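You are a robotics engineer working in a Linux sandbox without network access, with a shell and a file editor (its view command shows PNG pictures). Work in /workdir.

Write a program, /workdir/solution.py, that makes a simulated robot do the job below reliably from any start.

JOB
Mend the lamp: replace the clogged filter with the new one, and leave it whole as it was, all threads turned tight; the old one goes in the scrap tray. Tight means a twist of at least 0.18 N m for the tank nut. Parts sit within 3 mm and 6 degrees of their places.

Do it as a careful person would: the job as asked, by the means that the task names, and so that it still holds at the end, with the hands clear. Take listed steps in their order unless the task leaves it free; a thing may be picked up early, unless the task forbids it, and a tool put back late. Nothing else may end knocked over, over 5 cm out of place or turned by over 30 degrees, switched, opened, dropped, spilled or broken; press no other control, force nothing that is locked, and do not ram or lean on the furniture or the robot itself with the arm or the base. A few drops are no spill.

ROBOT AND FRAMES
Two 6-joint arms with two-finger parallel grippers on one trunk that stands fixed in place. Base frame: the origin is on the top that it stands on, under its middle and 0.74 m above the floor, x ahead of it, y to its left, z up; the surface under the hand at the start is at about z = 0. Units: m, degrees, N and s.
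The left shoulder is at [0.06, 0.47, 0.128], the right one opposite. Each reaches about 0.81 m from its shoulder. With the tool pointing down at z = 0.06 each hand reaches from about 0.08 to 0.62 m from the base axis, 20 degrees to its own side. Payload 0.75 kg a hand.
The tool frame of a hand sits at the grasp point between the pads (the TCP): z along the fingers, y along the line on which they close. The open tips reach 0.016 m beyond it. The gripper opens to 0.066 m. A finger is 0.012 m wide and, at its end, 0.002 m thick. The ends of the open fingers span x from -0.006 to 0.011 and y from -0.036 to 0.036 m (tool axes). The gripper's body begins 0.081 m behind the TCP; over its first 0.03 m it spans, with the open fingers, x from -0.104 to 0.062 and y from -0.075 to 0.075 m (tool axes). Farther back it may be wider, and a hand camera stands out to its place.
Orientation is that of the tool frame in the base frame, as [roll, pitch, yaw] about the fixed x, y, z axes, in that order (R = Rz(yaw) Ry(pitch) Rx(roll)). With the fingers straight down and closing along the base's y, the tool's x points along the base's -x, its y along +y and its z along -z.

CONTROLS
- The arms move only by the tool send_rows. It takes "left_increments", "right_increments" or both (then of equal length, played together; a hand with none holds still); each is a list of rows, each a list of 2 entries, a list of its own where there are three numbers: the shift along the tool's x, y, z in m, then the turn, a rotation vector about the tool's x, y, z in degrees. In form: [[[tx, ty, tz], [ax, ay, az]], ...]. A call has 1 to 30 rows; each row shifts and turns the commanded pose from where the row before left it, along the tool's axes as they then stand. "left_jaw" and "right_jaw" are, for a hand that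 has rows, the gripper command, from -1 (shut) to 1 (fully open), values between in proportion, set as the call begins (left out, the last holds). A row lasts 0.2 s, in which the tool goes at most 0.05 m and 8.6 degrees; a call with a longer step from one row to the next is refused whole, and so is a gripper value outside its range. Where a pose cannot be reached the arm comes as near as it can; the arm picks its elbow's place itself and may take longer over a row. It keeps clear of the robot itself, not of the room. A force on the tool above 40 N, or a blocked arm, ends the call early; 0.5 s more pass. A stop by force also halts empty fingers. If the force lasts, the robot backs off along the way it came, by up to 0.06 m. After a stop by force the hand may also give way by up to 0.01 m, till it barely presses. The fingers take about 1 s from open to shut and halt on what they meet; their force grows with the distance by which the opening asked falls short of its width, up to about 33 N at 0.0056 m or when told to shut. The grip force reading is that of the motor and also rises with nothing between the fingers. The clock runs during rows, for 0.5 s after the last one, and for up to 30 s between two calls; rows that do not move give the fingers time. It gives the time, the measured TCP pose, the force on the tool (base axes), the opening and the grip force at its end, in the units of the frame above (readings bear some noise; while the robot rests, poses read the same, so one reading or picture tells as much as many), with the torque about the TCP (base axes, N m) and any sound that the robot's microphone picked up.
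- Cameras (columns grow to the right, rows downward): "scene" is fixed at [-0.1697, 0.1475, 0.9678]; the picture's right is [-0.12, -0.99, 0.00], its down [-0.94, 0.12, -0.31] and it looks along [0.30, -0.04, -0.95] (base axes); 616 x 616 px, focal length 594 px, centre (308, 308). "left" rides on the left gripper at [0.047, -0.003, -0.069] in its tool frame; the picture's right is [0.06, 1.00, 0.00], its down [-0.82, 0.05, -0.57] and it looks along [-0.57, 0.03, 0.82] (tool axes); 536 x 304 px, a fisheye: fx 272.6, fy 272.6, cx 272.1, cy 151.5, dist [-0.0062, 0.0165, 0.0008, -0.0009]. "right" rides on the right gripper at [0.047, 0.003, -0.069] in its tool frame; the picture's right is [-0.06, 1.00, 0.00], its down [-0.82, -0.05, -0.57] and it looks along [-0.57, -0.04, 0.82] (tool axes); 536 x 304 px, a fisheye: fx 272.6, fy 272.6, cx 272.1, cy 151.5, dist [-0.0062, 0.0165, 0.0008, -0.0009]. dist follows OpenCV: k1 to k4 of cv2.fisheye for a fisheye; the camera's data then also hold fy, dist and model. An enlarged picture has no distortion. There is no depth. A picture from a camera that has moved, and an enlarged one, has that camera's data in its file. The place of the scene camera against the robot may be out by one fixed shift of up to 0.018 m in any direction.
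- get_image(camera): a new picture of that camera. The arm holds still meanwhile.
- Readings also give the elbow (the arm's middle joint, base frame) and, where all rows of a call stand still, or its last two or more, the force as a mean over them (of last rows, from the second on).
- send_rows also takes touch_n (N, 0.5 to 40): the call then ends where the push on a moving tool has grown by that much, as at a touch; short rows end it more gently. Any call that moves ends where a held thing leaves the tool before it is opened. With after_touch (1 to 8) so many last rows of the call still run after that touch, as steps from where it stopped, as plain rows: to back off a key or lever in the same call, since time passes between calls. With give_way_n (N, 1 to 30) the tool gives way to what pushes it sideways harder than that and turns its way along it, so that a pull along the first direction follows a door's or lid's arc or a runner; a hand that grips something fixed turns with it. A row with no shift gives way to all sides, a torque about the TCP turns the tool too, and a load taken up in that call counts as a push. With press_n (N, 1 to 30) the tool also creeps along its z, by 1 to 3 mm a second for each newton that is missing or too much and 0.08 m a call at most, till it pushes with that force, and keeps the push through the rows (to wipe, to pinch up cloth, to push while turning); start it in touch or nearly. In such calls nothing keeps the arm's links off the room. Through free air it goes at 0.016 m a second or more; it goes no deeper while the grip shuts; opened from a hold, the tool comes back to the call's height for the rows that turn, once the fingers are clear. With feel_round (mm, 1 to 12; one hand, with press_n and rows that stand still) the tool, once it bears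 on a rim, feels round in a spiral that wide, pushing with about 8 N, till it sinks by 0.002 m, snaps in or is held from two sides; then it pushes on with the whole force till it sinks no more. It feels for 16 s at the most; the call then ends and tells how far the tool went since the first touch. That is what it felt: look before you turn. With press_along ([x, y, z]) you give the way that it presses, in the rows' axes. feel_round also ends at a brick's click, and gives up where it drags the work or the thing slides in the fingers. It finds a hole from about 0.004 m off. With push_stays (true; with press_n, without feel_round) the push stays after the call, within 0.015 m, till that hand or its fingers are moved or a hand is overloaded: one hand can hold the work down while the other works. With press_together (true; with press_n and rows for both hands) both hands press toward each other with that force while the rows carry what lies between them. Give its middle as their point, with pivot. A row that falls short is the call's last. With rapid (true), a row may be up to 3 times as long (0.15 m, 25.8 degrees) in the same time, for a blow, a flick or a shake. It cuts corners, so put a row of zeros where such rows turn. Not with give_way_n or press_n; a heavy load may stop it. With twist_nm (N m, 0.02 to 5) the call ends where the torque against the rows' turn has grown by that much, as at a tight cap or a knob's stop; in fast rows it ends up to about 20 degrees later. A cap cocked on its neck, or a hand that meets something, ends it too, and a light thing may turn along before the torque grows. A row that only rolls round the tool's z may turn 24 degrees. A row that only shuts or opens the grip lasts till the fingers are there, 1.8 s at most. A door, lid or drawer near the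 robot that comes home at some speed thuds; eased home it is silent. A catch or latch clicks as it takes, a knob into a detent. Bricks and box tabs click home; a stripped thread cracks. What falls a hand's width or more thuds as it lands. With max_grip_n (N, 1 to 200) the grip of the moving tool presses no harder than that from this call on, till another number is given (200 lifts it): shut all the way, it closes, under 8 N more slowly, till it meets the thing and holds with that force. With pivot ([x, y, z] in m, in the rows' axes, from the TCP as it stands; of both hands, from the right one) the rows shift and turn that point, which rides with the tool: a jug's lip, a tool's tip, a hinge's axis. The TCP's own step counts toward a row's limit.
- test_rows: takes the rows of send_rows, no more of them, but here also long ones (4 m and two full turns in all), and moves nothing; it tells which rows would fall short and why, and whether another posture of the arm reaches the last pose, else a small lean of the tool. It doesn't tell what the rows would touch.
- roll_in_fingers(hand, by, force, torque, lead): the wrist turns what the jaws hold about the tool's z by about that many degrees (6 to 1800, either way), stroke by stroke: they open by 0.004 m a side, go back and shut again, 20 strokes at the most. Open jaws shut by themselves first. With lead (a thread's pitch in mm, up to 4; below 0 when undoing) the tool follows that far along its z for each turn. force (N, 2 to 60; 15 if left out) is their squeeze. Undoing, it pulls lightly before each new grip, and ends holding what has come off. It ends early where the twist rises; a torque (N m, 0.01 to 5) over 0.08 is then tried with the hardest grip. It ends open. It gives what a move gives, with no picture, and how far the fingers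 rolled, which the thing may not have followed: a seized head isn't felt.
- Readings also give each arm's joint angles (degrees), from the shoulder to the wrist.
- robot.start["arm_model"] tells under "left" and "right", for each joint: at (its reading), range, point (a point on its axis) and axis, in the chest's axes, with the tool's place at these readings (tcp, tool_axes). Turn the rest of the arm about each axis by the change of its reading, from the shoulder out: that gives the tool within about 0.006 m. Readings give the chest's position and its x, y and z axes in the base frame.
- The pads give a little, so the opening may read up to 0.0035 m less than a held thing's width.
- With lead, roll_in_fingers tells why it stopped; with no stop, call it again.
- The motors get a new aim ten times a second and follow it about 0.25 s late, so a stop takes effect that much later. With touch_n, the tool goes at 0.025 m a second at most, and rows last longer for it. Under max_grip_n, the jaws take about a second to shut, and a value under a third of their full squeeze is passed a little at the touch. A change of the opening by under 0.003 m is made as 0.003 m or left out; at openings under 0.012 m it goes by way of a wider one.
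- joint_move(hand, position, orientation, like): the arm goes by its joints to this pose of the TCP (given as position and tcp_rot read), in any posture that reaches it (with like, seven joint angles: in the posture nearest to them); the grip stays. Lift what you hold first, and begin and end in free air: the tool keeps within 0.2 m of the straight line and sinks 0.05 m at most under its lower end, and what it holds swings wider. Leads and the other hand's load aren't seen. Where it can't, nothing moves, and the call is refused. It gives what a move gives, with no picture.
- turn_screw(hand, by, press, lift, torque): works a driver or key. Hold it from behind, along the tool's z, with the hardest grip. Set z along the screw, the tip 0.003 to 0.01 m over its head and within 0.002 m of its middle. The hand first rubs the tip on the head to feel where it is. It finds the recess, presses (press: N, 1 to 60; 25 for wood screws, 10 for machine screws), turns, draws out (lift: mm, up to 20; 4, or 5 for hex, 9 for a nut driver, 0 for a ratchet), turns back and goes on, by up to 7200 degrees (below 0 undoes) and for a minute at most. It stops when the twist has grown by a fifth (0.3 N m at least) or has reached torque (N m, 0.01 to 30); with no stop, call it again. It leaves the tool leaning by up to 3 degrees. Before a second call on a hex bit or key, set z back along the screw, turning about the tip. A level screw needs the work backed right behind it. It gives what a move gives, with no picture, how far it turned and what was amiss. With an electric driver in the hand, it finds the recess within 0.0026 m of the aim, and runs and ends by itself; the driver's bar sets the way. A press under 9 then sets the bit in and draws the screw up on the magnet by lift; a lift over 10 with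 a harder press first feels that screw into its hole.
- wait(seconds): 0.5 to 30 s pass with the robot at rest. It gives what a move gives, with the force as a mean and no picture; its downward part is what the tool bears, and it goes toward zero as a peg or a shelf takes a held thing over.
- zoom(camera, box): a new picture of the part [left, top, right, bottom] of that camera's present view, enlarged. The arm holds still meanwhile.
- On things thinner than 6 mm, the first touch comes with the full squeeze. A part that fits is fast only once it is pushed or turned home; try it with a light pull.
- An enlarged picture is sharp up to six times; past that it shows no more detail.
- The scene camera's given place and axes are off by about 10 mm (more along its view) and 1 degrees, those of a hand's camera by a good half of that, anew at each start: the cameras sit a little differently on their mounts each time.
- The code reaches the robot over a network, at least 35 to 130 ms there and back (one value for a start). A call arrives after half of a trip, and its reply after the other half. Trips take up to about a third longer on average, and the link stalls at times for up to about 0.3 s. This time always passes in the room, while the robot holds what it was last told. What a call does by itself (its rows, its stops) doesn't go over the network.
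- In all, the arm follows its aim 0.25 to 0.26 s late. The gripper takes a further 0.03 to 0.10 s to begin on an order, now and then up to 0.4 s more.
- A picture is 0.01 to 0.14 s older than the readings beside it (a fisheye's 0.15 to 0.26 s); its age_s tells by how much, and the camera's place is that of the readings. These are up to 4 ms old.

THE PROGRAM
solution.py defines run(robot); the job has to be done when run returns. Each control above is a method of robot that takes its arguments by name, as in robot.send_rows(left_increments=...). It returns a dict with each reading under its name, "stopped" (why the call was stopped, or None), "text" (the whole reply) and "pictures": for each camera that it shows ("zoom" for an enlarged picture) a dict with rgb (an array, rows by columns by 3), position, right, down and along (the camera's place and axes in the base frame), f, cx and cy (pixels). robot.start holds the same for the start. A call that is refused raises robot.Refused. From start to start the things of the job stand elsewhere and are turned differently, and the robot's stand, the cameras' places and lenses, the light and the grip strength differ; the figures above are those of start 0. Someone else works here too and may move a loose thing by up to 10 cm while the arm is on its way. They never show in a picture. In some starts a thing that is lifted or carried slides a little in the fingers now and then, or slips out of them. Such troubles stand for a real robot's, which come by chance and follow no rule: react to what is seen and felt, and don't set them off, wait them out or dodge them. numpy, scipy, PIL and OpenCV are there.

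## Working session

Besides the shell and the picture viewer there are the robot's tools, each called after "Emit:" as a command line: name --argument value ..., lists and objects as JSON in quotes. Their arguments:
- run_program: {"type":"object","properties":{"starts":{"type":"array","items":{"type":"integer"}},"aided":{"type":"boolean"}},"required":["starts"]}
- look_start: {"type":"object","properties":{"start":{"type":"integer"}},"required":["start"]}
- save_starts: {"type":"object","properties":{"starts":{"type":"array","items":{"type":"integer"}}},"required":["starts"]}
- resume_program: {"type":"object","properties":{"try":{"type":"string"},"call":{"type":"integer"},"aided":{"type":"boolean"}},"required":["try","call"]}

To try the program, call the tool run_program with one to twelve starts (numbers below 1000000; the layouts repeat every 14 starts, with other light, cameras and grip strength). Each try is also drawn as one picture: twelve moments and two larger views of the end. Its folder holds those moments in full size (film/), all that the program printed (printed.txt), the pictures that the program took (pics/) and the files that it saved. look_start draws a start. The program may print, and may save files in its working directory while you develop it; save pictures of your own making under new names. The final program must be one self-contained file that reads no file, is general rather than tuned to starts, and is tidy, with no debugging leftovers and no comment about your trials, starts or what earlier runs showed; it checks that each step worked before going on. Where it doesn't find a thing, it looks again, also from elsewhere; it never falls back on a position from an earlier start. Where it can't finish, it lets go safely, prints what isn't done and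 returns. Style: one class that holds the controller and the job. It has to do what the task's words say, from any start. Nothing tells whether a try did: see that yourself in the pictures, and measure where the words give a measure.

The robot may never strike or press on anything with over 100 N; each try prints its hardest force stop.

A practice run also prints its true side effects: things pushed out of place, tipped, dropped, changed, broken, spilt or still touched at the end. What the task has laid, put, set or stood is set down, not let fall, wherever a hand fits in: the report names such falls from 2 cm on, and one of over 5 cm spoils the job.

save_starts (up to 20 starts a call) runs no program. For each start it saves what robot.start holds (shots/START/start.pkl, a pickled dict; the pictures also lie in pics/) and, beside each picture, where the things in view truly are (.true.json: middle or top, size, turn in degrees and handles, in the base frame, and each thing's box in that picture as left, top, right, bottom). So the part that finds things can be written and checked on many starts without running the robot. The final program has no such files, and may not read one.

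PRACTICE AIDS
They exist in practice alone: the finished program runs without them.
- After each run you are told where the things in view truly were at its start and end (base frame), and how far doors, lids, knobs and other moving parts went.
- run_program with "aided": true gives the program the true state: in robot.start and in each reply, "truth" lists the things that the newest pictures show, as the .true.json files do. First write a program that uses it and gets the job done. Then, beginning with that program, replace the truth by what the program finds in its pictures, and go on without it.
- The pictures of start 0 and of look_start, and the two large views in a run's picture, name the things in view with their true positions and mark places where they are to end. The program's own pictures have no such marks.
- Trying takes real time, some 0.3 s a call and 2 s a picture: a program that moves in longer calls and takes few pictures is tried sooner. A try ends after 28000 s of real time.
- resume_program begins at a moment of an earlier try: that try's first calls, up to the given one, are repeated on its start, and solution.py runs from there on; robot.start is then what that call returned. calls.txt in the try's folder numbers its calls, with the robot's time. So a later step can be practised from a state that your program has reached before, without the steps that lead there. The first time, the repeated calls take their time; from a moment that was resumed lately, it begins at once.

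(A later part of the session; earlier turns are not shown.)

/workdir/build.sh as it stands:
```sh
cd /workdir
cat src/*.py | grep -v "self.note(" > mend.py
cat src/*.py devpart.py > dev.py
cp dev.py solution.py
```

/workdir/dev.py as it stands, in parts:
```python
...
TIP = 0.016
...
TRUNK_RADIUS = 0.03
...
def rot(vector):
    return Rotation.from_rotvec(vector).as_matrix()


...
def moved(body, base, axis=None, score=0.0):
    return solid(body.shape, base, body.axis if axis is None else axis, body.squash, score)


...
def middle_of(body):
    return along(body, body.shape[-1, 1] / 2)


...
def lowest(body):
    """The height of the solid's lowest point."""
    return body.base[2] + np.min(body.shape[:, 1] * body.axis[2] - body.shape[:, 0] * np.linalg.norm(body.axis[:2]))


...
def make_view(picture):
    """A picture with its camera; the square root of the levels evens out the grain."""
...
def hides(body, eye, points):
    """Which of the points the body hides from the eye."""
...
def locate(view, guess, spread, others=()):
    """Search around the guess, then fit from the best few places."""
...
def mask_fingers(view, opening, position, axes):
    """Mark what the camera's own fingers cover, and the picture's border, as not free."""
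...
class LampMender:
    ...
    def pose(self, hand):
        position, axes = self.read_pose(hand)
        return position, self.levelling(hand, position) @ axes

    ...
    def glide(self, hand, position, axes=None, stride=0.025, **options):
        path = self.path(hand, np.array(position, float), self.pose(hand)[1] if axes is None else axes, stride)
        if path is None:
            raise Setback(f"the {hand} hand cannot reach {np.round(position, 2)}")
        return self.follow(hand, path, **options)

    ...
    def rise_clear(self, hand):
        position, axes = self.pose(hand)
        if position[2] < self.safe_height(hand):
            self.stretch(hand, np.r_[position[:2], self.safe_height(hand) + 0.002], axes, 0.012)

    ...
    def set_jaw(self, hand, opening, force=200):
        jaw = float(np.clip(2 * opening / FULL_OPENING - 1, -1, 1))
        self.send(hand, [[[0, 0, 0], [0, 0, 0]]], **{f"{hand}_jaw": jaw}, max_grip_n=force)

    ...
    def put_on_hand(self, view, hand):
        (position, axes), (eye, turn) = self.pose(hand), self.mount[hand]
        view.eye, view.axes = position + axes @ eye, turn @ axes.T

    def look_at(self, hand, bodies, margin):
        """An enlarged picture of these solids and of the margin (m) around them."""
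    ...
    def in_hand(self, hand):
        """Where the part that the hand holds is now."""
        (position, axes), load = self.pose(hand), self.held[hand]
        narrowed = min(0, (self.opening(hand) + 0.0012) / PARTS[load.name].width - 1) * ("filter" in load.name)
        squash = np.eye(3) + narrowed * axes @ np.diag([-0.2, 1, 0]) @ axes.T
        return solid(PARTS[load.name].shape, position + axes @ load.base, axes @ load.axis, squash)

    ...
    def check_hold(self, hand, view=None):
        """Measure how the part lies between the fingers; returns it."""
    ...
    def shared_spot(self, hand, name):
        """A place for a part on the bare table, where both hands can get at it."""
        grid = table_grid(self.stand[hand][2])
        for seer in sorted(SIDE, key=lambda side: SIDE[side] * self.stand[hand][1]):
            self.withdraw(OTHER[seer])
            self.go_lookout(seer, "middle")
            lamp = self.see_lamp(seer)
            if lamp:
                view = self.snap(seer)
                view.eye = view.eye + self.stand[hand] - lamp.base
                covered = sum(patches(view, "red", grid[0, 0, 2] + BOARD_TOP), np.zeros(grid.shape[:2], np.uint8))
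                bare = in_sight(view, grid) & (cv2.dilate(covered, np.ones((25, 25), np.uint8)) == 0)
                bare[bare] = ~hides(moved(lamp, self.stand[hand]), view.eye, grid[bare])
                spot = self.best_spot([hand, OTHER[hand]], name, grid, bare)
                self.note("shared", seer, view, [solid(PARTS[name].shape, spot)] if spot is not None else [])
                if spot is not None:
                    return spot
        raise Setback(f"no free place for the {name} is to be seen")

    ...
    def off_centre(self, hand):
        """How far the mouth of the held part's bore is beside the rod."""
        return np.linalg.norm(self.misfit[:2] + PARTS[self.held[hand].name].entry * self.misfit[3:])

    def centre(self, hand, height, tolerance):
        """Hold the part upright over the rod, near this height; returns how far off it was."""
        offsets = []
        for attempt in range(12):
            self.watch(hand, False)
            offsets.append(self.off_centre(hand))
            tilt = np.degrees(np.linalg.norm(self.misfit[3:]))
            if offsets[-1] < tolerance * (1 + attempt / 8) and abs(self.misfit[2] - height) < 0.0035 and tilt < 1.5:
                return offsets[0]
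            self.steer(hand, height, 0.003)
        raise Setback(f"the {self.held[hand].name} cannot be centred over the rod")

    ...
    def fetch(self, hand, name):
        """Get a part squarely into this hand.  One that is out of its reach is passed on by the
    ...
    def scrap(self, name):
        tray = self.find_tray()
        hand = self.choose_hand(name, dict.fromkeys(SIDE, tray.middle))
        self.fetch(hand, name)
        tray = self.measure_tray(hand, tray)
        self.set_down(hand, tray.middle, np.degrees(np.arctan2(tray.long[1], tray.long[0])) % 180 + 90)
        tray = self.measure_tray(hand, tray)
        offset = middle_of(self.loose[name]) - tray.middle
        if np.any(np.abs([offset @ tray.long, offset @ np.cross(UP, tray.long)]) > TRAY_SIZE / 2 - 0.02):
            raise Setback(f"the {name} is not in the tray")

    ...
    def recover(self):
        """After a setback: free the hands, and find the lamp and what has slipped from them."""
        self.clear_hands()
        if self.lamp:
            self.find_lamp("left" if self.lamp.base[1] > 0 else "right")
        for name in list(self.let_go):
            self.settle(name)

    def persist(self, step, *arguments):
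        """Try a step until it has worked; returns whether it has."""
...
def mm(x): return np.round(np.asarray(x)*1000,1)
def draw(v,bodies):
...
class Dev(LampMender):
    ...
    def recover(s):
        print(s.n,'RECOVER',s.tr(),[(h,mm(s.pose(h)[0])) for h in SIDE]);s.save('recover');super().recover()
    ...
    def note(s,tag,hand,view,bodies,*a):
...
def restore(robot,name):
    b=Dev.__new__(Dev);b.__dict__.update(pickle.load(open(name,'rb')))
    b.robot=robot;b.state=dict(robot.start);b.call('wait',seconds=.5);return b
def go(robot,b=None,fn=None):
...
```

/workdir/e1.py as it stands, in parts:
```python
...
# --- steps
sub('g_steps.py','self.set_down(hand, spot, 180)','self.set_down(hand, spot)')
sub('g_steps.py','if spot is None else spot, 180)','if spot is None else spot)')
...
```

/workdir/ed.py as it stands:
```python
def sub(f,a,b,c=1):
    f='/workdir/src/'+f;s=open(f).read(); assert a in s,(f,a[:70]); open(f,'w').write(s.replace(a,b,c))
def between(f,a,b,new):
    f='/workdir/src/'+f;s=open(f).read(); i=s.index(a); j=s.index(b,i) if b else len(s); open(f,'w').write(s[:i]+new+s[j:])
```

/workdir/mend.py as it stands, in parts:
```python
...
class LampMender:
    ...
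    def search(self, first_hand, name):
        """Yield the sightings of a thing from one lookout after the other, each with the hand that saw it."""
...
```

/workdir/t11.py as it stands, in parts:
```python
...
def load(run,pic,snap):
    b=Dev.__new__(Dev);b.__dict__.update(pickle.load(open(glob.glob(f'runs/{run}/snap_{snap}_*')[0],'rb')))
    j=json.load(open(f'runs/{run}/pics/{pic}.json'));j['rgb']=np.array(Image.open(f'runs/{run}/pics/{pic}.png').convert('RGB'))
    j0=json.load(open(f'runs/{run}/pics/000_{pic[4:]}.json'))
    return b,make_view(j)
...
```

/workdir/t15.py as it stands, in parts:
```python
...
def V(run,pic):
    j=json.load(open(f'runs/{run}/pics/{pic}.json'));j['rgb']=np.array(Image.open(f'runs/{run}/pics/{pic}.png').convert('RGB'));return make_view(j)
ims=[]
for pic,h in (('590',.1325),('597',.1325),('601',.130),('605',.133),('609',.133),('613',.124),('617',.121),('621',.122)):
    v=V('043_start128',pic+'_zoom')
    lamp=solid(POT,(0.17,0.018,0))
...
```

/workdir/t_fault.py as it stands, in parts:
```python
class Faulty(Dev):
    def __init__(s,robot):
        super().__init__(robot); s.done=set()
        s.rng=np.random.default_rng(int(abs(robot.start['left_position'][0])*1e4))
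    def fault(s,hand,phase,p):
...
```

View /workdir/m1.png

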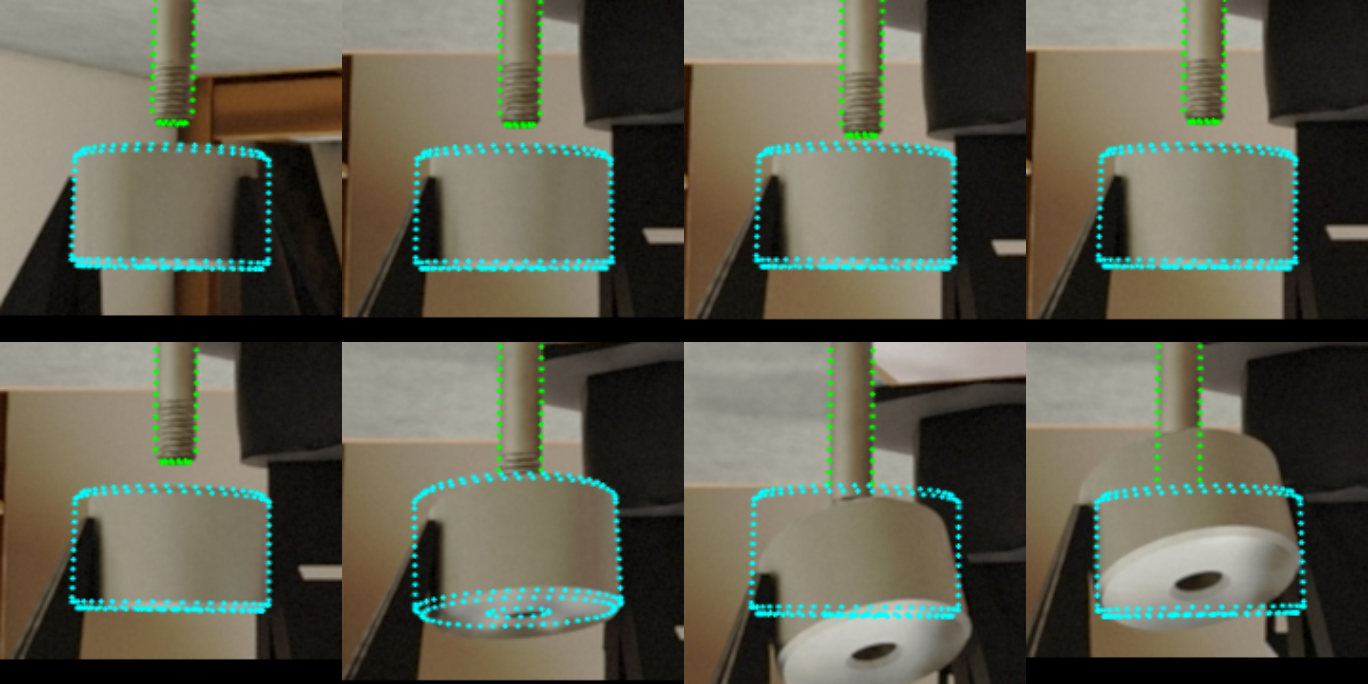

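```bash
cd /workdir && python3 - <<'E'
import glob,re,numpy as np
S={}
for d in sorted(glob.glob('runs/04[13]_*')):
    step='start'
    for l in open(d+'/log.txt'):
        if 'DONE' in l: step=l.split('DONE')[1].strip()[:22]
        m=re.search(r' hold . \| (\S+)',l)
        if m: S.setdefault(step,[]).append(float(m.group(1)))
for k,v in S.items(): print('after',k,len(v),np.percentile(v,[0,2,10,50]).round(2))
E
cat t_res.py t_main.py; grep -n "def check_hold" -A14 src/f_hold.py; grep -n "def thread_on" -A16 src/f_hold.py;  grep -n "def pick_up" -A9 src/f_hold.py
```

```text
after find the new filter 121 [0.57 0.62 0.63 0.69]
after take the nut off 38 [0.44 0.45 0.49 0.55]
after take the tank off 152 [0.63 0.67 0.73 0.8 ]
after take the cup off 156 [0.48 0.5  0.53 0.6 ]
after lay the clogged filter 326 [0.29 0.46 0.57 0.66]
after put the new filter on 261 [0.62 0.67 0.73 0.79]
after put the cup back 34 [0.44 0.44 0.46 0.57]
after turn the tank as it wa 209 [0.5  0.56 0.61 0.69]

import glob
def auto_restore(robot,pattern):
    t=robot.start['t'];best=None
    for f in glob.glob(pattern):
        d=f.rsplit('/',1)[0];n=int(f.rsplit('/',1)[1].split('_')[1])
        tt=float(open(d+'/calls.txt').read().split('\n')[n-1].split()[1])
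        if best is None or abs(tt-t)<best[0]: best=(abs(tt-t),f)
    print('restore',best);return restore(robot,best[1])
STRIDE=0.012
def run(robot):
    b=Dev.__new__(Dev);b.__dict__.update(pickle.load(open('/workdir/runs/041_start138/snap_296_recover.pkl','rb')))
    b.robot=robot;b.state=dict(robot.start);b.command['right']=b.joints('right')
    p,R=b.pose('right');spot=b.spots['right','nut']
    print(b.glide('right',np.r_[spot[:2],p[2]],pointing_down(180),STRIDE),mm(b.pose('right')[0]))
    b.call('wait',seconds=5);b.go_lookout('right','ahead');print(b.tr())
17:    def check_hold(self, hand, view=None):
18-        """Measure how the part lies between the fingers; returns it."""
19-        guess = self.in_hand(hand)
20-        view = view or self.look_at(hand, [guess], 0.008)
21-        body = locate(view, guess, (0.002, 0.002, 3))
22-        if body.score < 0.45:
23-            body = max(body, locate(view, guess, (0.004, 0.004, 8)), key=lambda found: found.score)
24-        self.note("hold", hand, view, [body], (body.base - guess.base) * 1000)
25-        if body.score > 0.3:
26-            (position, axes), load = self.pose(hand), self.held[hand]
27-            load.base, load.axis = (body.base - position) @ axes, body.axis @ axes
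28-        return moved(self.in_hand(hand), self.in_hand(hand).base, score=body.score)
29-
30-    def release(self, hand):
31-        width, self.held[hand] = PARTS[self.held[hand].name].width, None
311:    def thread_on(self, hand, mouth):
312-        """Lower the centred part past the height where it meets the rod; returns whether the rod
313-        has gone into its bore."""
314-        for _ in range(3):
315-            before = self.in_hand(hand)
316-            self.sink(hand, self.misfit[2] - mouth + 0.0035)
317-            self.reckon(hand, before)
318-            self.watch(hand, True)
319-            if self.misfit[2] < mouth - 0.0016:
320-                return True
321-            if self.off_centre(hand) > 0.0015:
322-                break
323-        self.steer(hand, mouth + 0.008)
324-        return False
325-
326-    def slide_up(self, hand):
327-        """Draw the held part off the rod, in steps that keep it in line."""
78:    def pick_up(self, hand, name, grip):
79-        self.balked.append(self.grip_pose(name, *grip)[1][:, 1])
80-        self.grasp(hand, name, self.reach_for(hand, name, *grip))
81-        self.balked.clear()
82-        del self.loose[name]
83-        self.move(hand, self.pose(hand)[0] + 0.025 * UP)
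84-        self.check_hold(hand)
85-
86-    def best_spot(self, hands, name, grid, usable):
87-        """The usable cell that leaves most room round a part, of those that these hands reach."""
```

```bash
cd /workdir && python3 - <<'E'
from ed import *
between('f_hold.py','    def check_hold','    def release','''    def check_hold(self, hand, view=None):
        """Measure how the part lies between the fingers, where it may have swivelled; returns it."""
        guess, (position, axes), load = self.in_hand(hand), self.pose(hand), self.held[hand]
        view = view or self.look_at(hand, [guess], 0.008)
        body, pads = locate(view, guess, (0.002, 0.002, 3)), position + axes[:, 2] * (TIP - 0.005)
        for swivel in (0, -10, 10, -20, 20, -30, 30) if body.score < 0.5 else ():
            turn = rot(axes[:, 1] * np.radians(swivel))
            found = locate(view, moved(guess, pads + turn @ (guess.base - pads), turn @ guess.axis), (0.004, 0.004, 8))
            body = found if found.score > body.score + 0.04 else body
        self.note("hold", hand, view, [body], (body.base - guess.base) * 1000)
        if body.score > 0.3:
            load.base, load.axis = (body.base - position) @ axes, body.axis @ axes
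        return moved(self.in_hand(hand), self.in_hand(hand).base, score=body.score)

''')
sub('f_hold.py','''            if self.misfit[2] < mouth - 0.0016:
                return True
            if self.off_centre(hand) > 0.0015:
                break
''','''            if self.misfit[2] < mouth - 0.0016 and self.tilt() < 5:
                return True
            if self.off_centre(hand) > 0.0015 or self.tilt() >= 5:
                break
''')
sub('f_hold.py','''            tilt = np.degrees(np.linalg.norm(self.misfit[3:]))
            if offsets[-1] < tolerance * (1 + attempt / 8) and abs(self.misfit[2] - height) < 0.0035 and tilt < 1.5:
''','''            at_height = abs(self.misfit[2] - height) < 0.0035
            if offsets[-1] < tolerance * (1 + attempt / 8) and at_height and self.tilt() < 1.5:
''')
sub('f_hold.py','''    def centre(self''','''    def tilt(self):
        """How far (degrees) the held part leans against the rod."""
        return np.degrees(np.linalg.norm(self.misfit[3:]))

    def centre(self''')
sub('f_hold.py','''        self.balked.clear()
        del self.loose[name]
''','''        self.balked.clear()
        body = self.loose.pop(name)
        self.spots[hand, name] = np.r_[middle_of(body)[:2], lowest(body)]
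''')
sub('f_hold.py','''                bare[bare] = ~hides(moved(lamp, self.stand[hand]), view.eye, grid[bare])
''','''                bare &= grid[..., 0] > 2 * TRUNK_RADIUS
                bare[bare] = ~hides(moved(lamp, self.stand[hand]), view.eye, grid[bare])
''')
sub('g_steps.py','''        self.fetch(hand, name)
        tray = self.measure_tray''','''        self.spots[hand, name] = tray.middle
        self.fetch(hand, name)
        tray = self.measure_tray''')
E
sed -i "s/^\(.*\)'SimpleNamespace'/\1'suppress','SimpleNamespace'/" lint.py; sh build.sh; python3 lint.py
python3 - <<'E'
import glob,re,numpy as np
# tilt after the first sink, all parts
for part,start,mouth in (('filter','lay the clogged',128),('cup','put the new filter',114),('tank','put the cup back',95),('nut','turn the tank',128)):
    T=[]
    for d in sorted(glob.glob('/workdir/runs/04[13]_*')+glob.glob('/workdir/runs/039_*')):
        on=False
        for l in open(d+'/log.txt'):
            if 'DONE' in l: on=start in l
            if on and '  M ' in l:
                v=[float(x) for x in re.findall(r'-?\d+\.\d*',l.split(' M ')[1])[:5]]
                if v[2]<mouth-1.6: T.append(np.hypot(v[3],v[4]));break
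    print(part,np.sort(T).round(1))
E
cat > t16.py <<'E'
import sys,json,pickle,glob,time
from dev import *
from PIL import Image
def V(run,pic):
    j=json.load(open(f'runs/{run}/pics/{pic}.json'));j['rgb']=np.array(Image.open(f'runs/{run}/pics/{pic}.png').convert('RGB'));return make_view(j)
b=Dev.__new__(Dev);b.__dict__.update(pickle.load(open('runs/043_start128/snap_571_recover.pkl','rb')))
L=b.held['left'];print(L)
b.lean['left']=np.zeros(3);b.state={'left_position':[.2,0,.15],'left_tcp_rot':[180,0,180],'left_grip_width':L.width}
L.base=np.array([.002,0,.023]);L.axis=np.array([0,0,-1.])
ims=[];b.note=lambda *a:None
for pic in('608','612','616','620'):
    v=V('043_start128',pic+'_zoom');b.put_on_hand(v,'left');mask_fingers(v,L.width,*b.pose('left'))
    t=time.time();f=b.check_hold('left',v);print(pic,round(f.score,2),mm(L.base),np.degrees(L.axis[:2]),round(time.time()-t,1));ims.append(draw(v,[f]))
cv2.imwrite('m1.png',cv2.resize(np.hstack(ims),None,fx=.65,fy=.65)[:,:,::-1])
E
python3 t16.py
```

```text
undefined set()
undefined attrs set()
unused set()
long []
filter [0.7 0.8 0.9 1.  1.  1.1 1.1 1.1 1.1 1.2 1.3 1.9 1.9 2.  2.  2.1 2.2 2.3
 2.3 2.5 2.8 2.9 3.  3.4 4.8 5.4 9. ]
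cup [0.1 0.2 0.3 0.5 0.5 0.6 0.6 0.9 0.9 0.9 0.9 0.9 1.1 1.1 1.1 1.2 1.2 1.2
 1.3 1.5 1.8 2.  2.2 2.2 2.4]
tank [0.1 0.1 0.3 0.3 0.4 0.4 0.6 0.6 0.7 0.7 0.7 0.8 0.8 0.8 0.9 1.1 1.1 1.1
 1.2 1.3 1.5 1.7 1.9 1.9 2.2]
nut [0.1 0.1 0.1 0.1 0.1 0.2 0.2 0.2 0.3 0.3 0.3 0.3 0.3 0.4 0.4 0.4 0.4 0.5
 0.5 0.6 0.6 0.6 0.6 0.9 1.3]
namespace(name='new filter', width=0.0343, yaw=np.float64(180.25112669724655), base=array([0., 0., 0.]), axis=array([ 0.2, -0.1, -1. ]))
608 0.76 [ 2.1  0.  22. ] [-0.2  0.1] 0.2
612 0.58 [ 0.1  0.3 21.7] [10.2 -0.5] 1.9
616 0.67 [-2.2 -0.5 19.5] [25.9  2.1] 1.9
620 0.42 [-2.7 -1.1 19.4] [28.1  1.7] 1.9
```

View /workdir/m1.png

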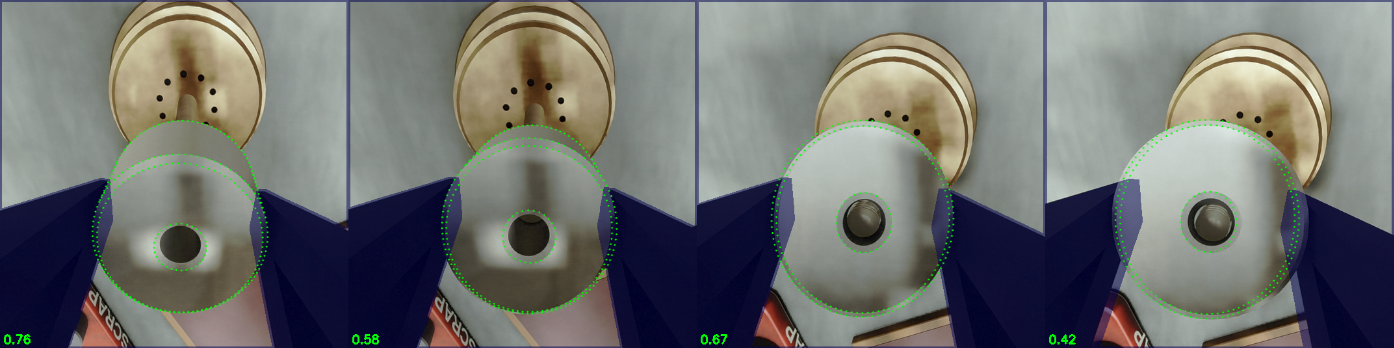

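```bash
cd /workdir && cat > t_main.py <<'E'
def run(robot):
    b=restore(robot,'/workdir/runs/043_start128/snap_571_recover.pkl')
    b.spots['left','new filter']=np.array([.095,.229,.008])
    def f():
        b.recover();print('Setback? put',b.persist(b.put_back,'new filter'))
    go(robot,b,f)
E
cat dev.py t_res.py t_main.py > solution.py
```

```text
(no output)
```

Emit:
resume_program --try "043_start128" --call 571

```text
start 128: the program ran to its end; ended at 871 s after 161 calls; force stops 0; side effects: none; picture: runs/044_start128/film.png
truly, at the start (base frame, m): carbide pot middle [0.171, 0.02, 0.064], turned -95.0 degrees; filter middle [0.085, 0.22, 0.021], turned -28.0 degrees; water tank middle [0.166, 0.02, 0.079], turned -95.0 degrees; tank nut middle [0.171, 0.02, 0.125], turned -95.0 degrees; scrap tray top [0.301, 0.19, 0.004], turned -79.0 degrees; scrap tray middle [0.301, 0.19, 0.011], turned -79.0 degrees; carbide lamp parts board middle [0.066, 0.231, 0.005], turned -70.0 degrees; carbide lamp leaflet middle [0.429, -0.185, 0.133], turned -92.0 degrees
truly, at the end (base frame, m): carbide pot middle [0.168, 0.017, 0.064], turned -90.0 degrees; filter middle [0.168, 0.017, 0.059], turned 44.0 degrees; filter cup middle [0.002, -0.152, 0.018], turned -91.0 degrees; water tank middle [0.103, -0.247, 0.049], turned -15.0 degrees; tank nut middle [-0.033, -0.235, 0.017], turned -10.0 degrees; clogged filter middle [0.291, 0.182, 0.015], turned -156.0 degrees; scrap tray top [0.301, 0.19, 0.004], turned -79.0 degrees; carbide lamp parts board middle [0.046, -0.203, 0.005], turned -86.0 degrees; carbide lamp leaflet middle [0.429, -0.185, 0.133], turned -92.0 degrees; scrap tray middle [0.301, 0.19, 0.011], turned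 -79.0 degrees; carbide lamp parts board middle [0.066, 0.231, 0.005], turned -70.0 degrees
Setback? put True
```

```bash
cd /workdir && cut -c1-150 runs/044_start128/log.txt | grep -v " w \| hold l" | head -70
```

```text
572 RECOVER  [('left', array([174.2,  25.6, 137.9])), ('right', array([ 169.3, -145.2,  142.4]))]
587 n162 recognise l | 0.91 [ 94.6 229.9   8.8] t[0.7 0.6] new filter 0.97
591 n163 recognise l | 0.70 [177.1  24.   -3.6] t[-1.7  0.2] lamp 1.0
594 n164 recognise l | 0.76 [102.1 227.1   8. ] t[-0.1  0.1] new filter 0.75
599 n165 track l | 0.83 [101.3 230.4   8.5] t[0.1 0.2]
   miss [-1.8  3.1 -1. ] 0.75
602 n166 track l | 0.82 [101.  230.4   8.4] t[0.2 0.2]
   miss [-1.1  0.1  2.6] 0.83
605 n167 track l | 0.78 [101.2 230.7   8.5] t[0.1 0.2]
   miss [-0.5 -0.2 -0.1] 0.48
613 n169 recognise r | 0.61 [166.1  15.6  -1.7] t[ 3.2 -2.3] lamp 0.94
619   M [  0.7  -0.7 144.2] [-0.1 -0.3] [ 0.2  0.5 -0.4] Fz -2 
623   M [  0.9  -2.5 142.6] [-0.1  0. ] [ 0.   0.1 -0.1] Fz 5 
627   M [ -0.5   0.5 141.6] [ 0.4 -0.9] [ 0.1  0.1 -0.1] Fz 1 
629   M [ -0.5   0.5 141.6] [ 0.4 -0.9] [-0.  -0.   0.1] Fz 1 
633   M [  0.7   1.2 135.8] [ 0.1 -0.9] [-0.1 -0.1  0.1] Fz 5 
637   M [ -1.   -0.5 135.4] [ 0.5 -0.5] [-0. -0.  0.] Fz 4 
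641   M [  0.5   0.2 135.2] [ 0.1 -0.7] [-0.  0.  0.] Fz 2 
646 n185 recognise r | 0.64 [174.8  18.7   1.3] t[ 3.6 -0.4] lamp 0.96
648   M [  0.5   0.2 135.2] [ 0.1 -0.7] [-0. -0.  0.] Fz 3 
652   M [ -0.4   1.4 133.5] [ 0.6 -1.1] [ 0.   0.1 -0.1] Fz 3 
656   M [ -0.4   1.4 133.5] [ 0.5 -1.1] [ 0.  -0.   0.1] Fz 2 
660   M [ -0.4  -0.7 133.4] [ 0.6 -0.7] [ 0. -0.  0.] Fz 3 
664   M [  0.8  -0.6 133.2] [ 0.3 -0.7] [0. 0. 0.] Fz 4 
668   M [ -0.7  -0.4 133.2] [ 0.7 -0.7] [-0.  -0.  -0.1] Fz 1 
672   M [  0.5   1.5 133.1] [ 0.3 -1.2] [ 0.   0.  -0.1] Fz -0 
676   M [ -1.6   0.9 133.3] [ 0.9 -1.1] [0.  0.  0.1] Fz 2 
680   M [ -0.4   1.1 133.2] [ 0.7 -1.2] [ 0.  -0.   0.1] Fz -1 
684   M [  0.4  -0.3 133.1] [ 0.4 -0.8] [ 0.  0. -0.] Fz -1 
688   M [  1.8  -1.  125.1] [-4.5 -5.5] [ 0.   0.1 -0.2] Fz 4 
694 n208 recognise r | 0.65 [165.9  16.2  -2.7] t[ 3.4 -2.2] lamp 0.98
696   M [ -0.4  -0.3 137.5] [ 3. -2.] [-0.  0.  0.] Fz 3 
700   M [  0.1  -0.4 133.8] [ 0.4 -0. ] [-0.  -0.1  0.1] Fz 2 
704   M [  0.3   0.8 121.7] [-1.  -3.7] [0. 0. 0.] Fz 1 
708   M [ -0.4   0.5 113.6] [ 0.3 -0.7] [-0. -0. -0.] Fz 3 
712   M [-0.2  0.2 97.3] [0.3 0.1] [ 0.1 -0.2  0.1] Fz 6 
716   M [-0.   0.2 77.3] [0.  0.4] [ 0.2 -0.4  0. ] Fz 6 
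720   M [-0.6  0.2 57.9] [0.3 0.3] [ 0.4 -0.7 -0. ] Fz 6 
724   M [-0.5  0.3 46.4] [0.7 0.3] [ 0.4 -0.8 -0. ] Fz 6 
731 n225 recognise r | 0.67 [174.6  18.2   1.2] t[ 3.7 -0.4] lamp 0.86
732 n226 sits r | 0.67 [174.6  18.    1.4] t[ 3.7 -0.5] | 0.52 [177.7  17.9  49.2] t[ 3.3 -1. ] 47.86 0.72
Setback? put True
```

```bash
cd /workdir && for f in $(grep -l "slipped out" runs/*/log.txt); do if ! grep -q FAULT $f; then echo "== $f"; grep -B2 -A1 "slipped out" $f | cut -c1-170; fi; done; ls runs | sed 's/_.*//' | uniq -c | tail -15 | tr '\n' ' '
```

```text
== runs/031_start0/log.txt
351 n70 W 0.61 0.46 lamp [ 0.  -0.3 -0.2] [ 0.2 -0.2] seen [ -0.2  -0.5 144.1] [0.1 0.2] [ -0.1  -1.1 144. ] [0.  0.2] Fz -10
352 n71 hold r | 0.75 [160.2 -22.9 143.6] t[0.1 0.7] [-0.   0.2  0.1]
Setback: the tank slipped out of the fingers.
353 RECOVER stopped in row 6 (right hand): the held thing left the tool; the commanded pose is now the measured one stopped in row 6 (right hand): the held thing left the
== runs/033_start104/log.txt
317   M [ -0.5  -1.2 130.5] [-0.1  0.4] [-2.  -1.1  0.3] Fz -7 TRUE [  0.  -1. 131.] t1
318 TEXT stopped in row 5 (right hand): the held thing left the tool; the commanded pose is now the measured one
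Setback: the nut slipped out of the fingers.
318 RECOVER cart 197 -17 64 y-80 t0; watk 192 -18 79 y-80 t0; tant 197 -17 133 y46 t0; filr 79 167 21 y167 t0; [('left', array([176.6, 143.1, 134.4])), ('right', array([2
== runs/037_start103/log.txt
980 n365 track r | 0.63 [  35.5 -234.2   10.3] t[-0.7 -0.1]
   miss [-0.2  0.4  0.4] 0.21
Setback: the nut slipped out of the fingers.
982 RECOVER  [('left', array([120.8, 239.2, 238.7])), ('right', array([  36. , -236.3,   55.8]))]
== runs/039_start133/log.txt
418   M [-0.3  0.5 92.5] [0.1 0.3] [ 0.1 -0.1  0. ] Fz -8 
419 TEXT stopped in row 4 (right hand): the held thing left the tool; the commanded pose is now the measured one
Setback: the cup slipped out of the fingers.
419 RECOVER  [('left', array([234.1, 116.1, 147. ])), ('right', array([185.8, -47.6, 127.7]))]
--
466   M [ 0.1 -1.4 73.8] [0.  2.6] [-0.6 -0.3 -0.1] Fz -9 
467 TEXT stopped in row 3 (right hand): the held thing left the tool; the commanded pose is now the measured one
Setback: the cup slipped out of the fingers.
467 RECOVER  [('left', array([233.5, 114.5, 148.7])), ('right', array([184.6, -48.8, 113.4]))]
== runs/041_start138/log.txt
295 n62 hold r | 0.69 [191.5 -30.  147.5] t[0.3 0.6] [-0.  -0.1  0.1]
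296 TEXT heard: thud; stopped in row 5 (right hand): the held thing left the tool; the commanded pose is now the measured one
Setback: the nut slipped out of the fingers.
296 RECOVER  [('left', array([161.4, 144.4, 136.1])), ('right', array([140.9, -86.8, 174.2]))]
== runs/043_start140/log.txt
344   M [ -0.3  -0.3 106.4] [0.1 0.1] [ 0.2 -0.1 -0.4] Fz -8 
345 TEXT stopped in row 4 (right hand): the held thing left the tool; the commanded pose is now the measured one
Setback: the tank slipped out of the fingers.
345 RECOVER  [('left', array([139.4, 143.3, 139. ])), ('right', array([165.6, -21.1, 203.5]))]
== runs/043_start141/log.txt
590 n171 track r | 0.80 [  50.1 -198.2   10.4] t[-0.5  0. ]
   miss [ 1.   0.1 -0.3] 0.25
Setback: the cup slipped out of the fingers.
593 RECOVER  [('left', array([117.4, 240. , 240.9])), ('right', array([  50.9, -199.5,   55.1]))]
      1 030       4 031       1 032       4 033       1 034       4 035       4 036       8 037       8 038       8 039       1 040      10 041       1 042      10 043       1 044 
```

```bash
cd /workdir && cat > t_fault2.py <<'E'

class Faulty(Dev):
    def __init__(s,robot):
        super().__init__(robot)
        s.rng=np.random.default_rng(int(abs(robot.start['left_position'][0])*1e4)+int(abs(robot.start['right_force'][1])*1e2)+1)
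        s.which=set(s.rng.choice(8,2,replace=False).tolist());s.count=0
    def travel(s,hand,position,axes):
        load=s.held[hand];at,R=s.pose(hand)
        if load and np.linalg.norm((position-at)[:2])>0.1 and s.ok:
            s.ok=False;s.count+=1
            if s.count-1 in s.which:
                s.rise_clear(hand);at,R=s.pose(hand)
                s.glide(hand,np.r_[at[:2]+s.rng.uniform(.1,.7)*(position-at)[:2],at[2]])
                print(s.n,'FAULT Setback injected',load.name,mm(s.in_hand(hand).base))
                s.set_jaw(hand,load.width+0.012);s.set_jaw(hand,0.01)
        super().travel(hand,position,axes)
    def persist(s,*a):
        s.ok=True;return super().persist(*a)
def run(robot):
    go(robot,Faulty(robot))
E
cat dev.py t_fault2.py > solution.py
```

```text
(no output)
```

Emit:
run_program --starts '[147,148,149,150,151,152,153,154]' --aided true

```text
start 147: the program ran to its end; ended at 1434 s after 1299 calls; force stops 0; side effects: none; picture: runs/045_start147/film.png
truly, at the start (base frame, m): carbide pot middle [0.189, -0.047, 0.064], turned -95.0 degrees; filter middle [0.038, 0.173, 0.021], turned -8.0 degrees; water tank middle [0.183, -0.047, 0.079], turned -95.0 degrees; tank nut middle [0.189, -0.047, 0.125], turned -95.0 degrees; scrap tray top [0.314, 0.174, 0.004], turned -81.0 degrees; carbide lamp leaflet middle [0.437, -0.142, 0.133], turned -85.0 degrees; scrap tray middle [0.314, 0.174, 0.011], turned -81.0 degrees; carbide lamp parts board middle [0.136, -0.23, 0.005], turned -85.0 degrees; carbide lamp parts board middle [0.066, 0.231, 0.005], turned -110.0 degrees
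truly, at the end (base frame, m): carbide pot middle [0.187, -0.045, 0.064], turned -94.0 degrees; filter middle [0.187, -0.045, 0.059], turned -101.0 degrees; filter cup middle [0.187, -0.045, 0.064], turned -111.0 degrees; water tank middle [0.182, -0.045, 0.079], turned -95.0 degrees; tank nut middle [0.187, -0.045, 0.125], turned -87.0 degrees; clogged filter middle [0.316, 0.183, 0.015], turned 7.0 degrees; scrap tray top [0.314, 0.174, 0.004], turned -81.0 degrees; carbide lamp parts board middle [0.066, 0.231, 0.005], turned -110.0 degrees; carbide lamp parts board middle [0.136, -0.23, 0.005], turned -85.0 degrees; scrap tray middle [0.314, 0.174, 0.011], turned -81.0 degrees; carbide lamp leaflet middle [0.437, -0.142, 0.133], turned -85.0 degrees
468 FAULT Setback injected cup [ 130.  -157.1  150.1]
Setback: the cup slipped out of the fingers.
621 FAULT Setback injected new filter [ 69.9 135.  145. ]
Setback: the new filter slipped out of the fingers.
The lamp is mended.

start 148: the program ran to its end; ended at 757 s after 580 calls; force stops 0; side effects: none; picture: runs/045_start148/film.png
truly, at the start (base frame, m): carbide pot middle [0.199, 0.018, 0.064], turned -25.0 degrees; filter middle [0.028, 0.198, 0.021], turned 174.0 degrees; water tank middle [0.197, 0.013, 0.079], turned -25.0 degrees; tank nut middle [0.199, 0.018, 0.125], turned -25.0 degrees; scrap tray top [0.293, 0.214, 0.004], turned -88.0 degrees; scrap tray middle [0.293, 0.214, 0.011], turned -88.0 degrees; carbide lamp parts board middle [0.069, 0.243, 0.005], turned -100.0 degrees; carbide lamp parts board middle [0.13, -0.243, 0.005], turned -100.0 degrees; carbide lamp leaflet middle [0.433, -0.138, 0.133], turned -83.0 degrees
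truly, at the end (base frame, m): carbide pot middle [0.197, 0.017, 0.064], turned -21.0 degrees; filter middle [0.028, 0.198, 0.021], turned 174.0 degrees; water tank middle [0.195, 0.012, 0.079], turned -21.0 degrees; tank nut middle [0.074, -0.028, 0.007], turned -34.0 degrees; scrap tray top [0.293, 0.214, 0.004], turned -88.0 degrees; carbide lamp parts board middle [0.13, -0.243, 0.005], turned -100.0 degrees; carbide lamp parts board middle [0.069, 0.243, 0.005], turned -100.0 degrees; scrap tray middle [0.293, 0.214, 0.011], turned -88.0 degrees; carbide lamp leaflet middle [0.433, -0.138, 0.133], turned -83.0 degrees
306 FAULT Setback injected nut [179.8 -14.7 149.8]
Setback: the nut slipped out of the fingers.
Setback: the right hand does not get to the nut.
Setback: the right hand does not get to the nut.
Setback: the right hand does not get to the nut.
Setback: the right hand does not get to the nut.
Setback: the right hand does not get to the nut.
Not done: take the nut off; take the tank off; take the cup off; lay the clogged filter in the scrap tray; put the new filter on; put the cup back; put the tank

start 149: the program ran to its end; ended at 1493 s after 1293 calls; force stops 0; side effects: none; picture: runs/045_start149/film.png
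truly, at the start (base frame, m): carbide pot middle [0.133, -0.014, 0.064], turned -68.0 degrees; filter middle [0.105, 0.133, 0.021], turned 114.0 degrees; water tank middle [0.128, -0.016, 0.079], turned -68.0 degrees; tank nut middle [0.133, -0.014, 0.125], turned -68.0 degrees; scrap tray top [0.314, 0.204, 0.004], turned -109.0 degrees; carbide lamp leaflet middle [0.418, -0.173, 0.133], turned -86.0 degrees; scrap tray middle [0.314, 0.204, 0.011], turned -109.0 degrees; carbide lamp parts board middle [0.088, 0.2, 0.005], turned -78.0 degrees; carbide lamp parts board middle [0.146, -0.23, 0.005], turned -99.0 degrees
truly, at the end (base frame, m): carbide pot middle [0.133, -0.014, 0.064], turned -67.0 degrees; filter middle [0.133, -0.015, 0.059], turned 110.0 degrees; filter cup middle [0.133, -0.015, 0.064], turned -53.0 degrees; water tank middle [0.129, -0.016, 0.079], turned -68.0 degrees; tank nut middle [0.133, -0.014, 0.125], turned -179.0 degrees; clogged filter middle [0.322, 0.205, 0.015], turned -132.0 degrees; scrap tray top [0.315, 0.203, 0.004], turned -109.0 degrees; carbide lamp parts board middle [0.146, -0.23, 0.005], turned -99.0 degrees; carbide lamp parts board middle [0.088, 0.2, 0.005], turned -78.0 degrees; scrap tray middle [0.315, 0.203, 0.011], turned -109.0 degrees; carbide lamp leaflet middle [0.418, -0.173, 0.133], turned -86.0 degrees
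471 FAULT Setback injected cup [  93.2 -147.8  151.7]
Setback: the cup slipped out of the fingers.
573 FAULT Setback injected old filter [218.8 243.  151.2]
Setback: the old filter slipped out of the fingers.
Setback: the old filter is not where it was.
The lamp is mended.

start 150: the program ran to its end; ended at 1368 s after 1220 calls; force stops 0; side effects: none; picture: runs/045_start150/film.png
truly, at the start (base frame, m): carbide pot middle [0.175, 0.055, 0.064], turned -62.0 degrees; filter middle [0.004, 0.246, 0.021], turned 142.0 degrees; water tank middle [0.17, 0.053, 0.079], turned -62.0 degrees; tank nut middle [0.175, 0.055, 0.125], turned -62.0 degrees; scrap tray top [0.298, 0.208, 0.004], turned -99.0 degrees; scrap tray middle [0.298, 0.208, 0.011], turned -99.0 degrees; carbide lamp parts board middle [0.072, 0.247, 0.005], turned -89.0 degrees; carbide lamp leaflet middle [0.389, -0.145, 0.133], turned -81.0 degrees
truly, at the end (base frame, m): carbide pot middle [0.176, 0.056, 0.064], turned -60.0 degrees; filter middle [0.176, 0.056, 0.059], turned -125.0 degrees; filter cup middle [0.176, 0.056, 0.064], turned -73.0 degrees; water tank middle [0.172, 0.053, 0.079], turned -61.0 degrees; tank nut middle [0.176, 0.056, 0.125], turned -56.0 degrees; clogged filter middle [0.295, 0.208, 0.015], turned -130.0 degrees; scrap tray top [0.298, 0.208, 0.004], turned -99.0 degrees; carbide lamp parts board middle [0.072, 0.247, 0.005], turned -89.0 degrees; carbide lamp parts board middle [0.073, -0.208, 0.005], turned -110.0 degrees; scrap tray middle [0.298, 0.208, 0.011], turned -99.0 degrees; carbide lamp leaflet middle [0.389, -0.145, 0.133], turned -81.0 degrees
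524 FAULT Setback injected new filter [108.5 129.4 146. ]
Setback: the new filter slipped out of the fingers.
647 FAULT Setback injected cup [ 153.4 -127.3  145.6]
Setback: the cup slipped out of the fingers.
The lamp is mended.

start 151: the program ran to its end; ended at 1340 s after 1205 calls; force stops 0; side effects: none; picture: runs/045_start151/film.png
truly, at the start (base frame, m): carbide pot middle [0.115, -0.058, 0.064], turned -102.0 degrees; filter middle [0.148, 0.139, 0.021], turned -145.0 degrees; water tank middle [0.11, -0.057, 0.079], turned -102.0 degrees; tank nut middle [0.115, -0.058, 0.125], turned -102.0 degrees; scrap tray top [0.349, 0.203, 0.004], turned -119.0 degrees; carbide lamp leaflet middle [0.488, -0.143, 0.133], turned -83.0 degrees; scrap tray middle [0.349, 0.203, 0.011], turned -119.0 degrees; carbide lamp parts board middle [0.196, -0.254, 0.005], turned -98.0 degrees; carbide lamp parts board middle [0.107, 0.21, 0.005], turned -89.0 degrees
truly, at the end (base frame, m): carbide pot middle [0.116, -0.059, 0.064], turned -103.0 degrees; filter middle [0.116, -0.059, 0.059], turned 134.0 degrees; filter cup middle [0.116, -0.059, 0.064], turned -99.0 degrees; water tank middle [0.111, -0.058, 0.079], turned -102.0 degrees; tank nut middle [0.116, -0.059, 0.125], turned 59.0 degrees; clogged filter middle [0.348, 0.202, 0.015], turned -133.0 degrees; scrap tray top [0.349, 0.203, 0.004], turned -119.0 degrees; carbide lamp parts board middle [0.107, 0.211, 0.005], turned -89.0 degrees; carbide lamp parts board middle [0.196, -0.254, 0.005], turned -98.0 degrees; scrap tray middle [0.349, 0.203, 0.011], turned -119.0 degrees; carbide lamp leaflet middle [0.488, -0.143, 0.133], turned -83.0 degrees
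268 FAULT Setback injected nut [ 154.7 -151.2  151.2]
Setback: the nut slipped out of the fingers.
554 FAULT Setback injected new filter [142.2  83.3 143.6]
Setback: the new filter slipped out of the fingers.
The lamp is mended.

start 152: the program ran to its end; ended at 1511 s after 1269 calls; force stops 0; side effects: none; picture: runs/045_start152/film.png
truly, at the start (base frame, m): carbide pot middle [0.189, -0.022, 0.064], turned -71.0 degrees; filter middle [0.115, 0.136, 0.021], turned 35.0 degrees; water tank middle [0.184, -0.024, 0.079], turned -71.0 degrees; tank nut middle [0.189, -0.022, 0.125], turned -71.0 degrees; scrap tray top [0.296, 0.231, 0.004], turned -102.0 degrees; carbide lamp leaflet middle [0.431, -0.157, 0.133], turned -96.0 degrees; scrap tray middle [0.296, 0.231, 0.011], turned -102.0 degrees; carbide lamp parts board middle [0.13, -0.249, 0.005], turned -85.0 degrees; carbide lamp parts board middle [0.072, 0.208, 0.005], turned -83.0 degrees
truly, at the end (base frame, m): carbide pot middle [0.189, -0.023, 0.064], turned -71.0 degrees; filter middle [0.189, -0.024, 0.059], turned -56.0 degrees; water tank middle [0.184, -0.025, 0.079], turned -71.0 degrees; tank nut middle [0.189, -0.023, 0.125], turned 38.0 degrees; clogged filter middle [0.295, 0.228, 0.015], turned 2.0 degrees; scrap tray top [0.297, 0.231, 0.004], turned -102.0 degrees; carbide lamp parts board middle [0.072, 0.208, 0.005], turned -83.0 degrees; carbide lamp parts board middle [0.13, -0.249, 0.005], turned -85.0 degrees; scrap tray middle [0.297, 0.231, 0.011], turned -102.0 degrees; carbide lamp leaflet middle [0.431, -0.157, 0.133], turned -96.0 degrees
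294 FAULT Setback injected nut [ 102.2 -142.8  154.6]
Setback: the nut slipped out of the fingers.
527 FAULT Setback injected old filter [204.8  64.  152.1]
Setback: the old filter slipped out of the fingers.
The lamp is mended.

start 153: the program ran to its end; ended at 1679 s after 1438 calls; force stops 0; side effects: none; picture: runs/045_start153/film.png
truly, at the start (base frame, m): carbide pot middle [0.103, 0.067, 0.064], turned -92.0 degrees; filter middle [0.036, 0.231, 0.021], turned -128.0 degrees; water tank middle [0.098, 0.067, 0.079], turned -92.0 degrees; tank nut middle [0.103, 0.067, 0.125], turned -92.0 degrees; scrap tray top [0.301, 0.179, 0.004], turned -90.0 degrees; scrap tray middle [0.301, 0.179, 0.011], turned -90.0 degrees; carbide lamp leaflet middle [0.408, -0.151, 0.133], turned -85.0 degrees; carbide lamp parts board middle [0.093, 0.249, 0.005], turned -88.0 degrees; carbide lamp parts board middle [0.119, -0.222, 0.005], turned -113.0 degrees
truly, at the end (base frame, m): carbide pot middle [0.103, 0.067, 0.064], turned -92.0 degrees; filter middle [0.103, 0.066, 0.059], turned -104.0 degrees; filter cup middle [0.103, 0.066, 0.064], turned -96.0 degrees; water tank middle [0.098, 0.067, 0.079], turned -92.0 degrees; tank nut middle [0.103, 0.067, 0.125], turned 77.0 degrees; clogged filter middle [0.293, 0.181, 0.015], turned -122.0 degrees; scrap tray top [0.301, 0.179, 0.004], turned -90.0 degrees; carbide lamp parts board middle [0.093, 0.249, 0.005], turned -88.0 degrees; carbide lamp parts board middle [0.119, -0.222, 0.005], turned -113.0 degrees; scrap tray middle [0.301, 0.179, 0.011], turned -90.0 degrees; carbide lamp leaflet middle [0.408, -0.151, 0.133], turned -85.0 degrees
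712 FAULT Setback injected cup [ 117.9 -111.5  149.5]
Setback: the cup slipped out of the fingers.
954 FAULT Setback injected nut [ 62.1 -75.2 145. ]
Setback: the nut slipped out of the fingers.
The lamp is mended.

start 154: the program ran to its end; ended at 1892 s after 1003 calls; force stops 0; side effects: none; picture: runs/045_start154/film.png
truly, at the start (base frame, m): carbide pot middle [0.166, -0.025, 0.064], turned -160.0 degrees; filter middle [0.009, 0.206, 0.021], turned -47.0 degrees; water tank middle [0.164, -0.02, 0.079], turned -160.0 degrees; tank nut middle [0.166, -0.025, 0.125], turned -160.0 degrees; scrap tray top [0.317, 0.166, 0.004], turned -103.0 degrees; carbide lamp leaflet middle [0.424, -0.16, 0.133], turned -83.0 degrees; scrap tray middle [0.317, 0.166, 0.011], turned -103.0 degrees; carbide lamp parts board middle [0.134, -0.235, 0.005], turned -99.0 degrees; carbide lamp parts board middle [0.076, 0.23, 0.005], turned -83.0 degrees
truly, at the end (base frame, m): carbide pot middle [0.163, -0.028, 0.064], turned -156.0 degrees; filter middle [0.009, 0.206, 0.021], turned -47.0 degrees; filter cup middle [0.447, -0.687, 0.022], turned 98.0 degrees; water tank middle [0.145, -0.199, 0.049], turned -156.0 degrees; tank nut middle [0.051, -0.278, 0.017], turned 162.0 degrees; clogged filter middle [0.162, -0.028, 0.059], turned -156.0 degrees; scrap tray top [0.317, 0.166, 0.004], turned -103.0 degrees; carbide lamp parts board middle [0.134, -0.235, 0.005], turned -99.0 degrees; carbide lamp parts board middle [0.076, 0.23, 0.005], turned -83.0 degrees; scrap tray middle [0.317, 0.166, 0.011], turned -103.0 degrees; carbide lamp leaflet middle [0.424, -0.16, 0.133], turned -83.0 degrees
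427 FAULT Setback injected cup [ 172.6 -208.2  151.8]
Setback: the cup slipped out of the fingers.
Setback: the cup is not to be seen.
Setback: the cup is not to be seen.
Setback: the cup is not to be seen.
Setback: the cup is not to be seen.
Setback: the cup is not to be seen.
Not done: take the cup off; lay the clogged filter in the scrap tray; put the new filter on; put the cup back; put the tank back; turn the tank as it was; screw
```

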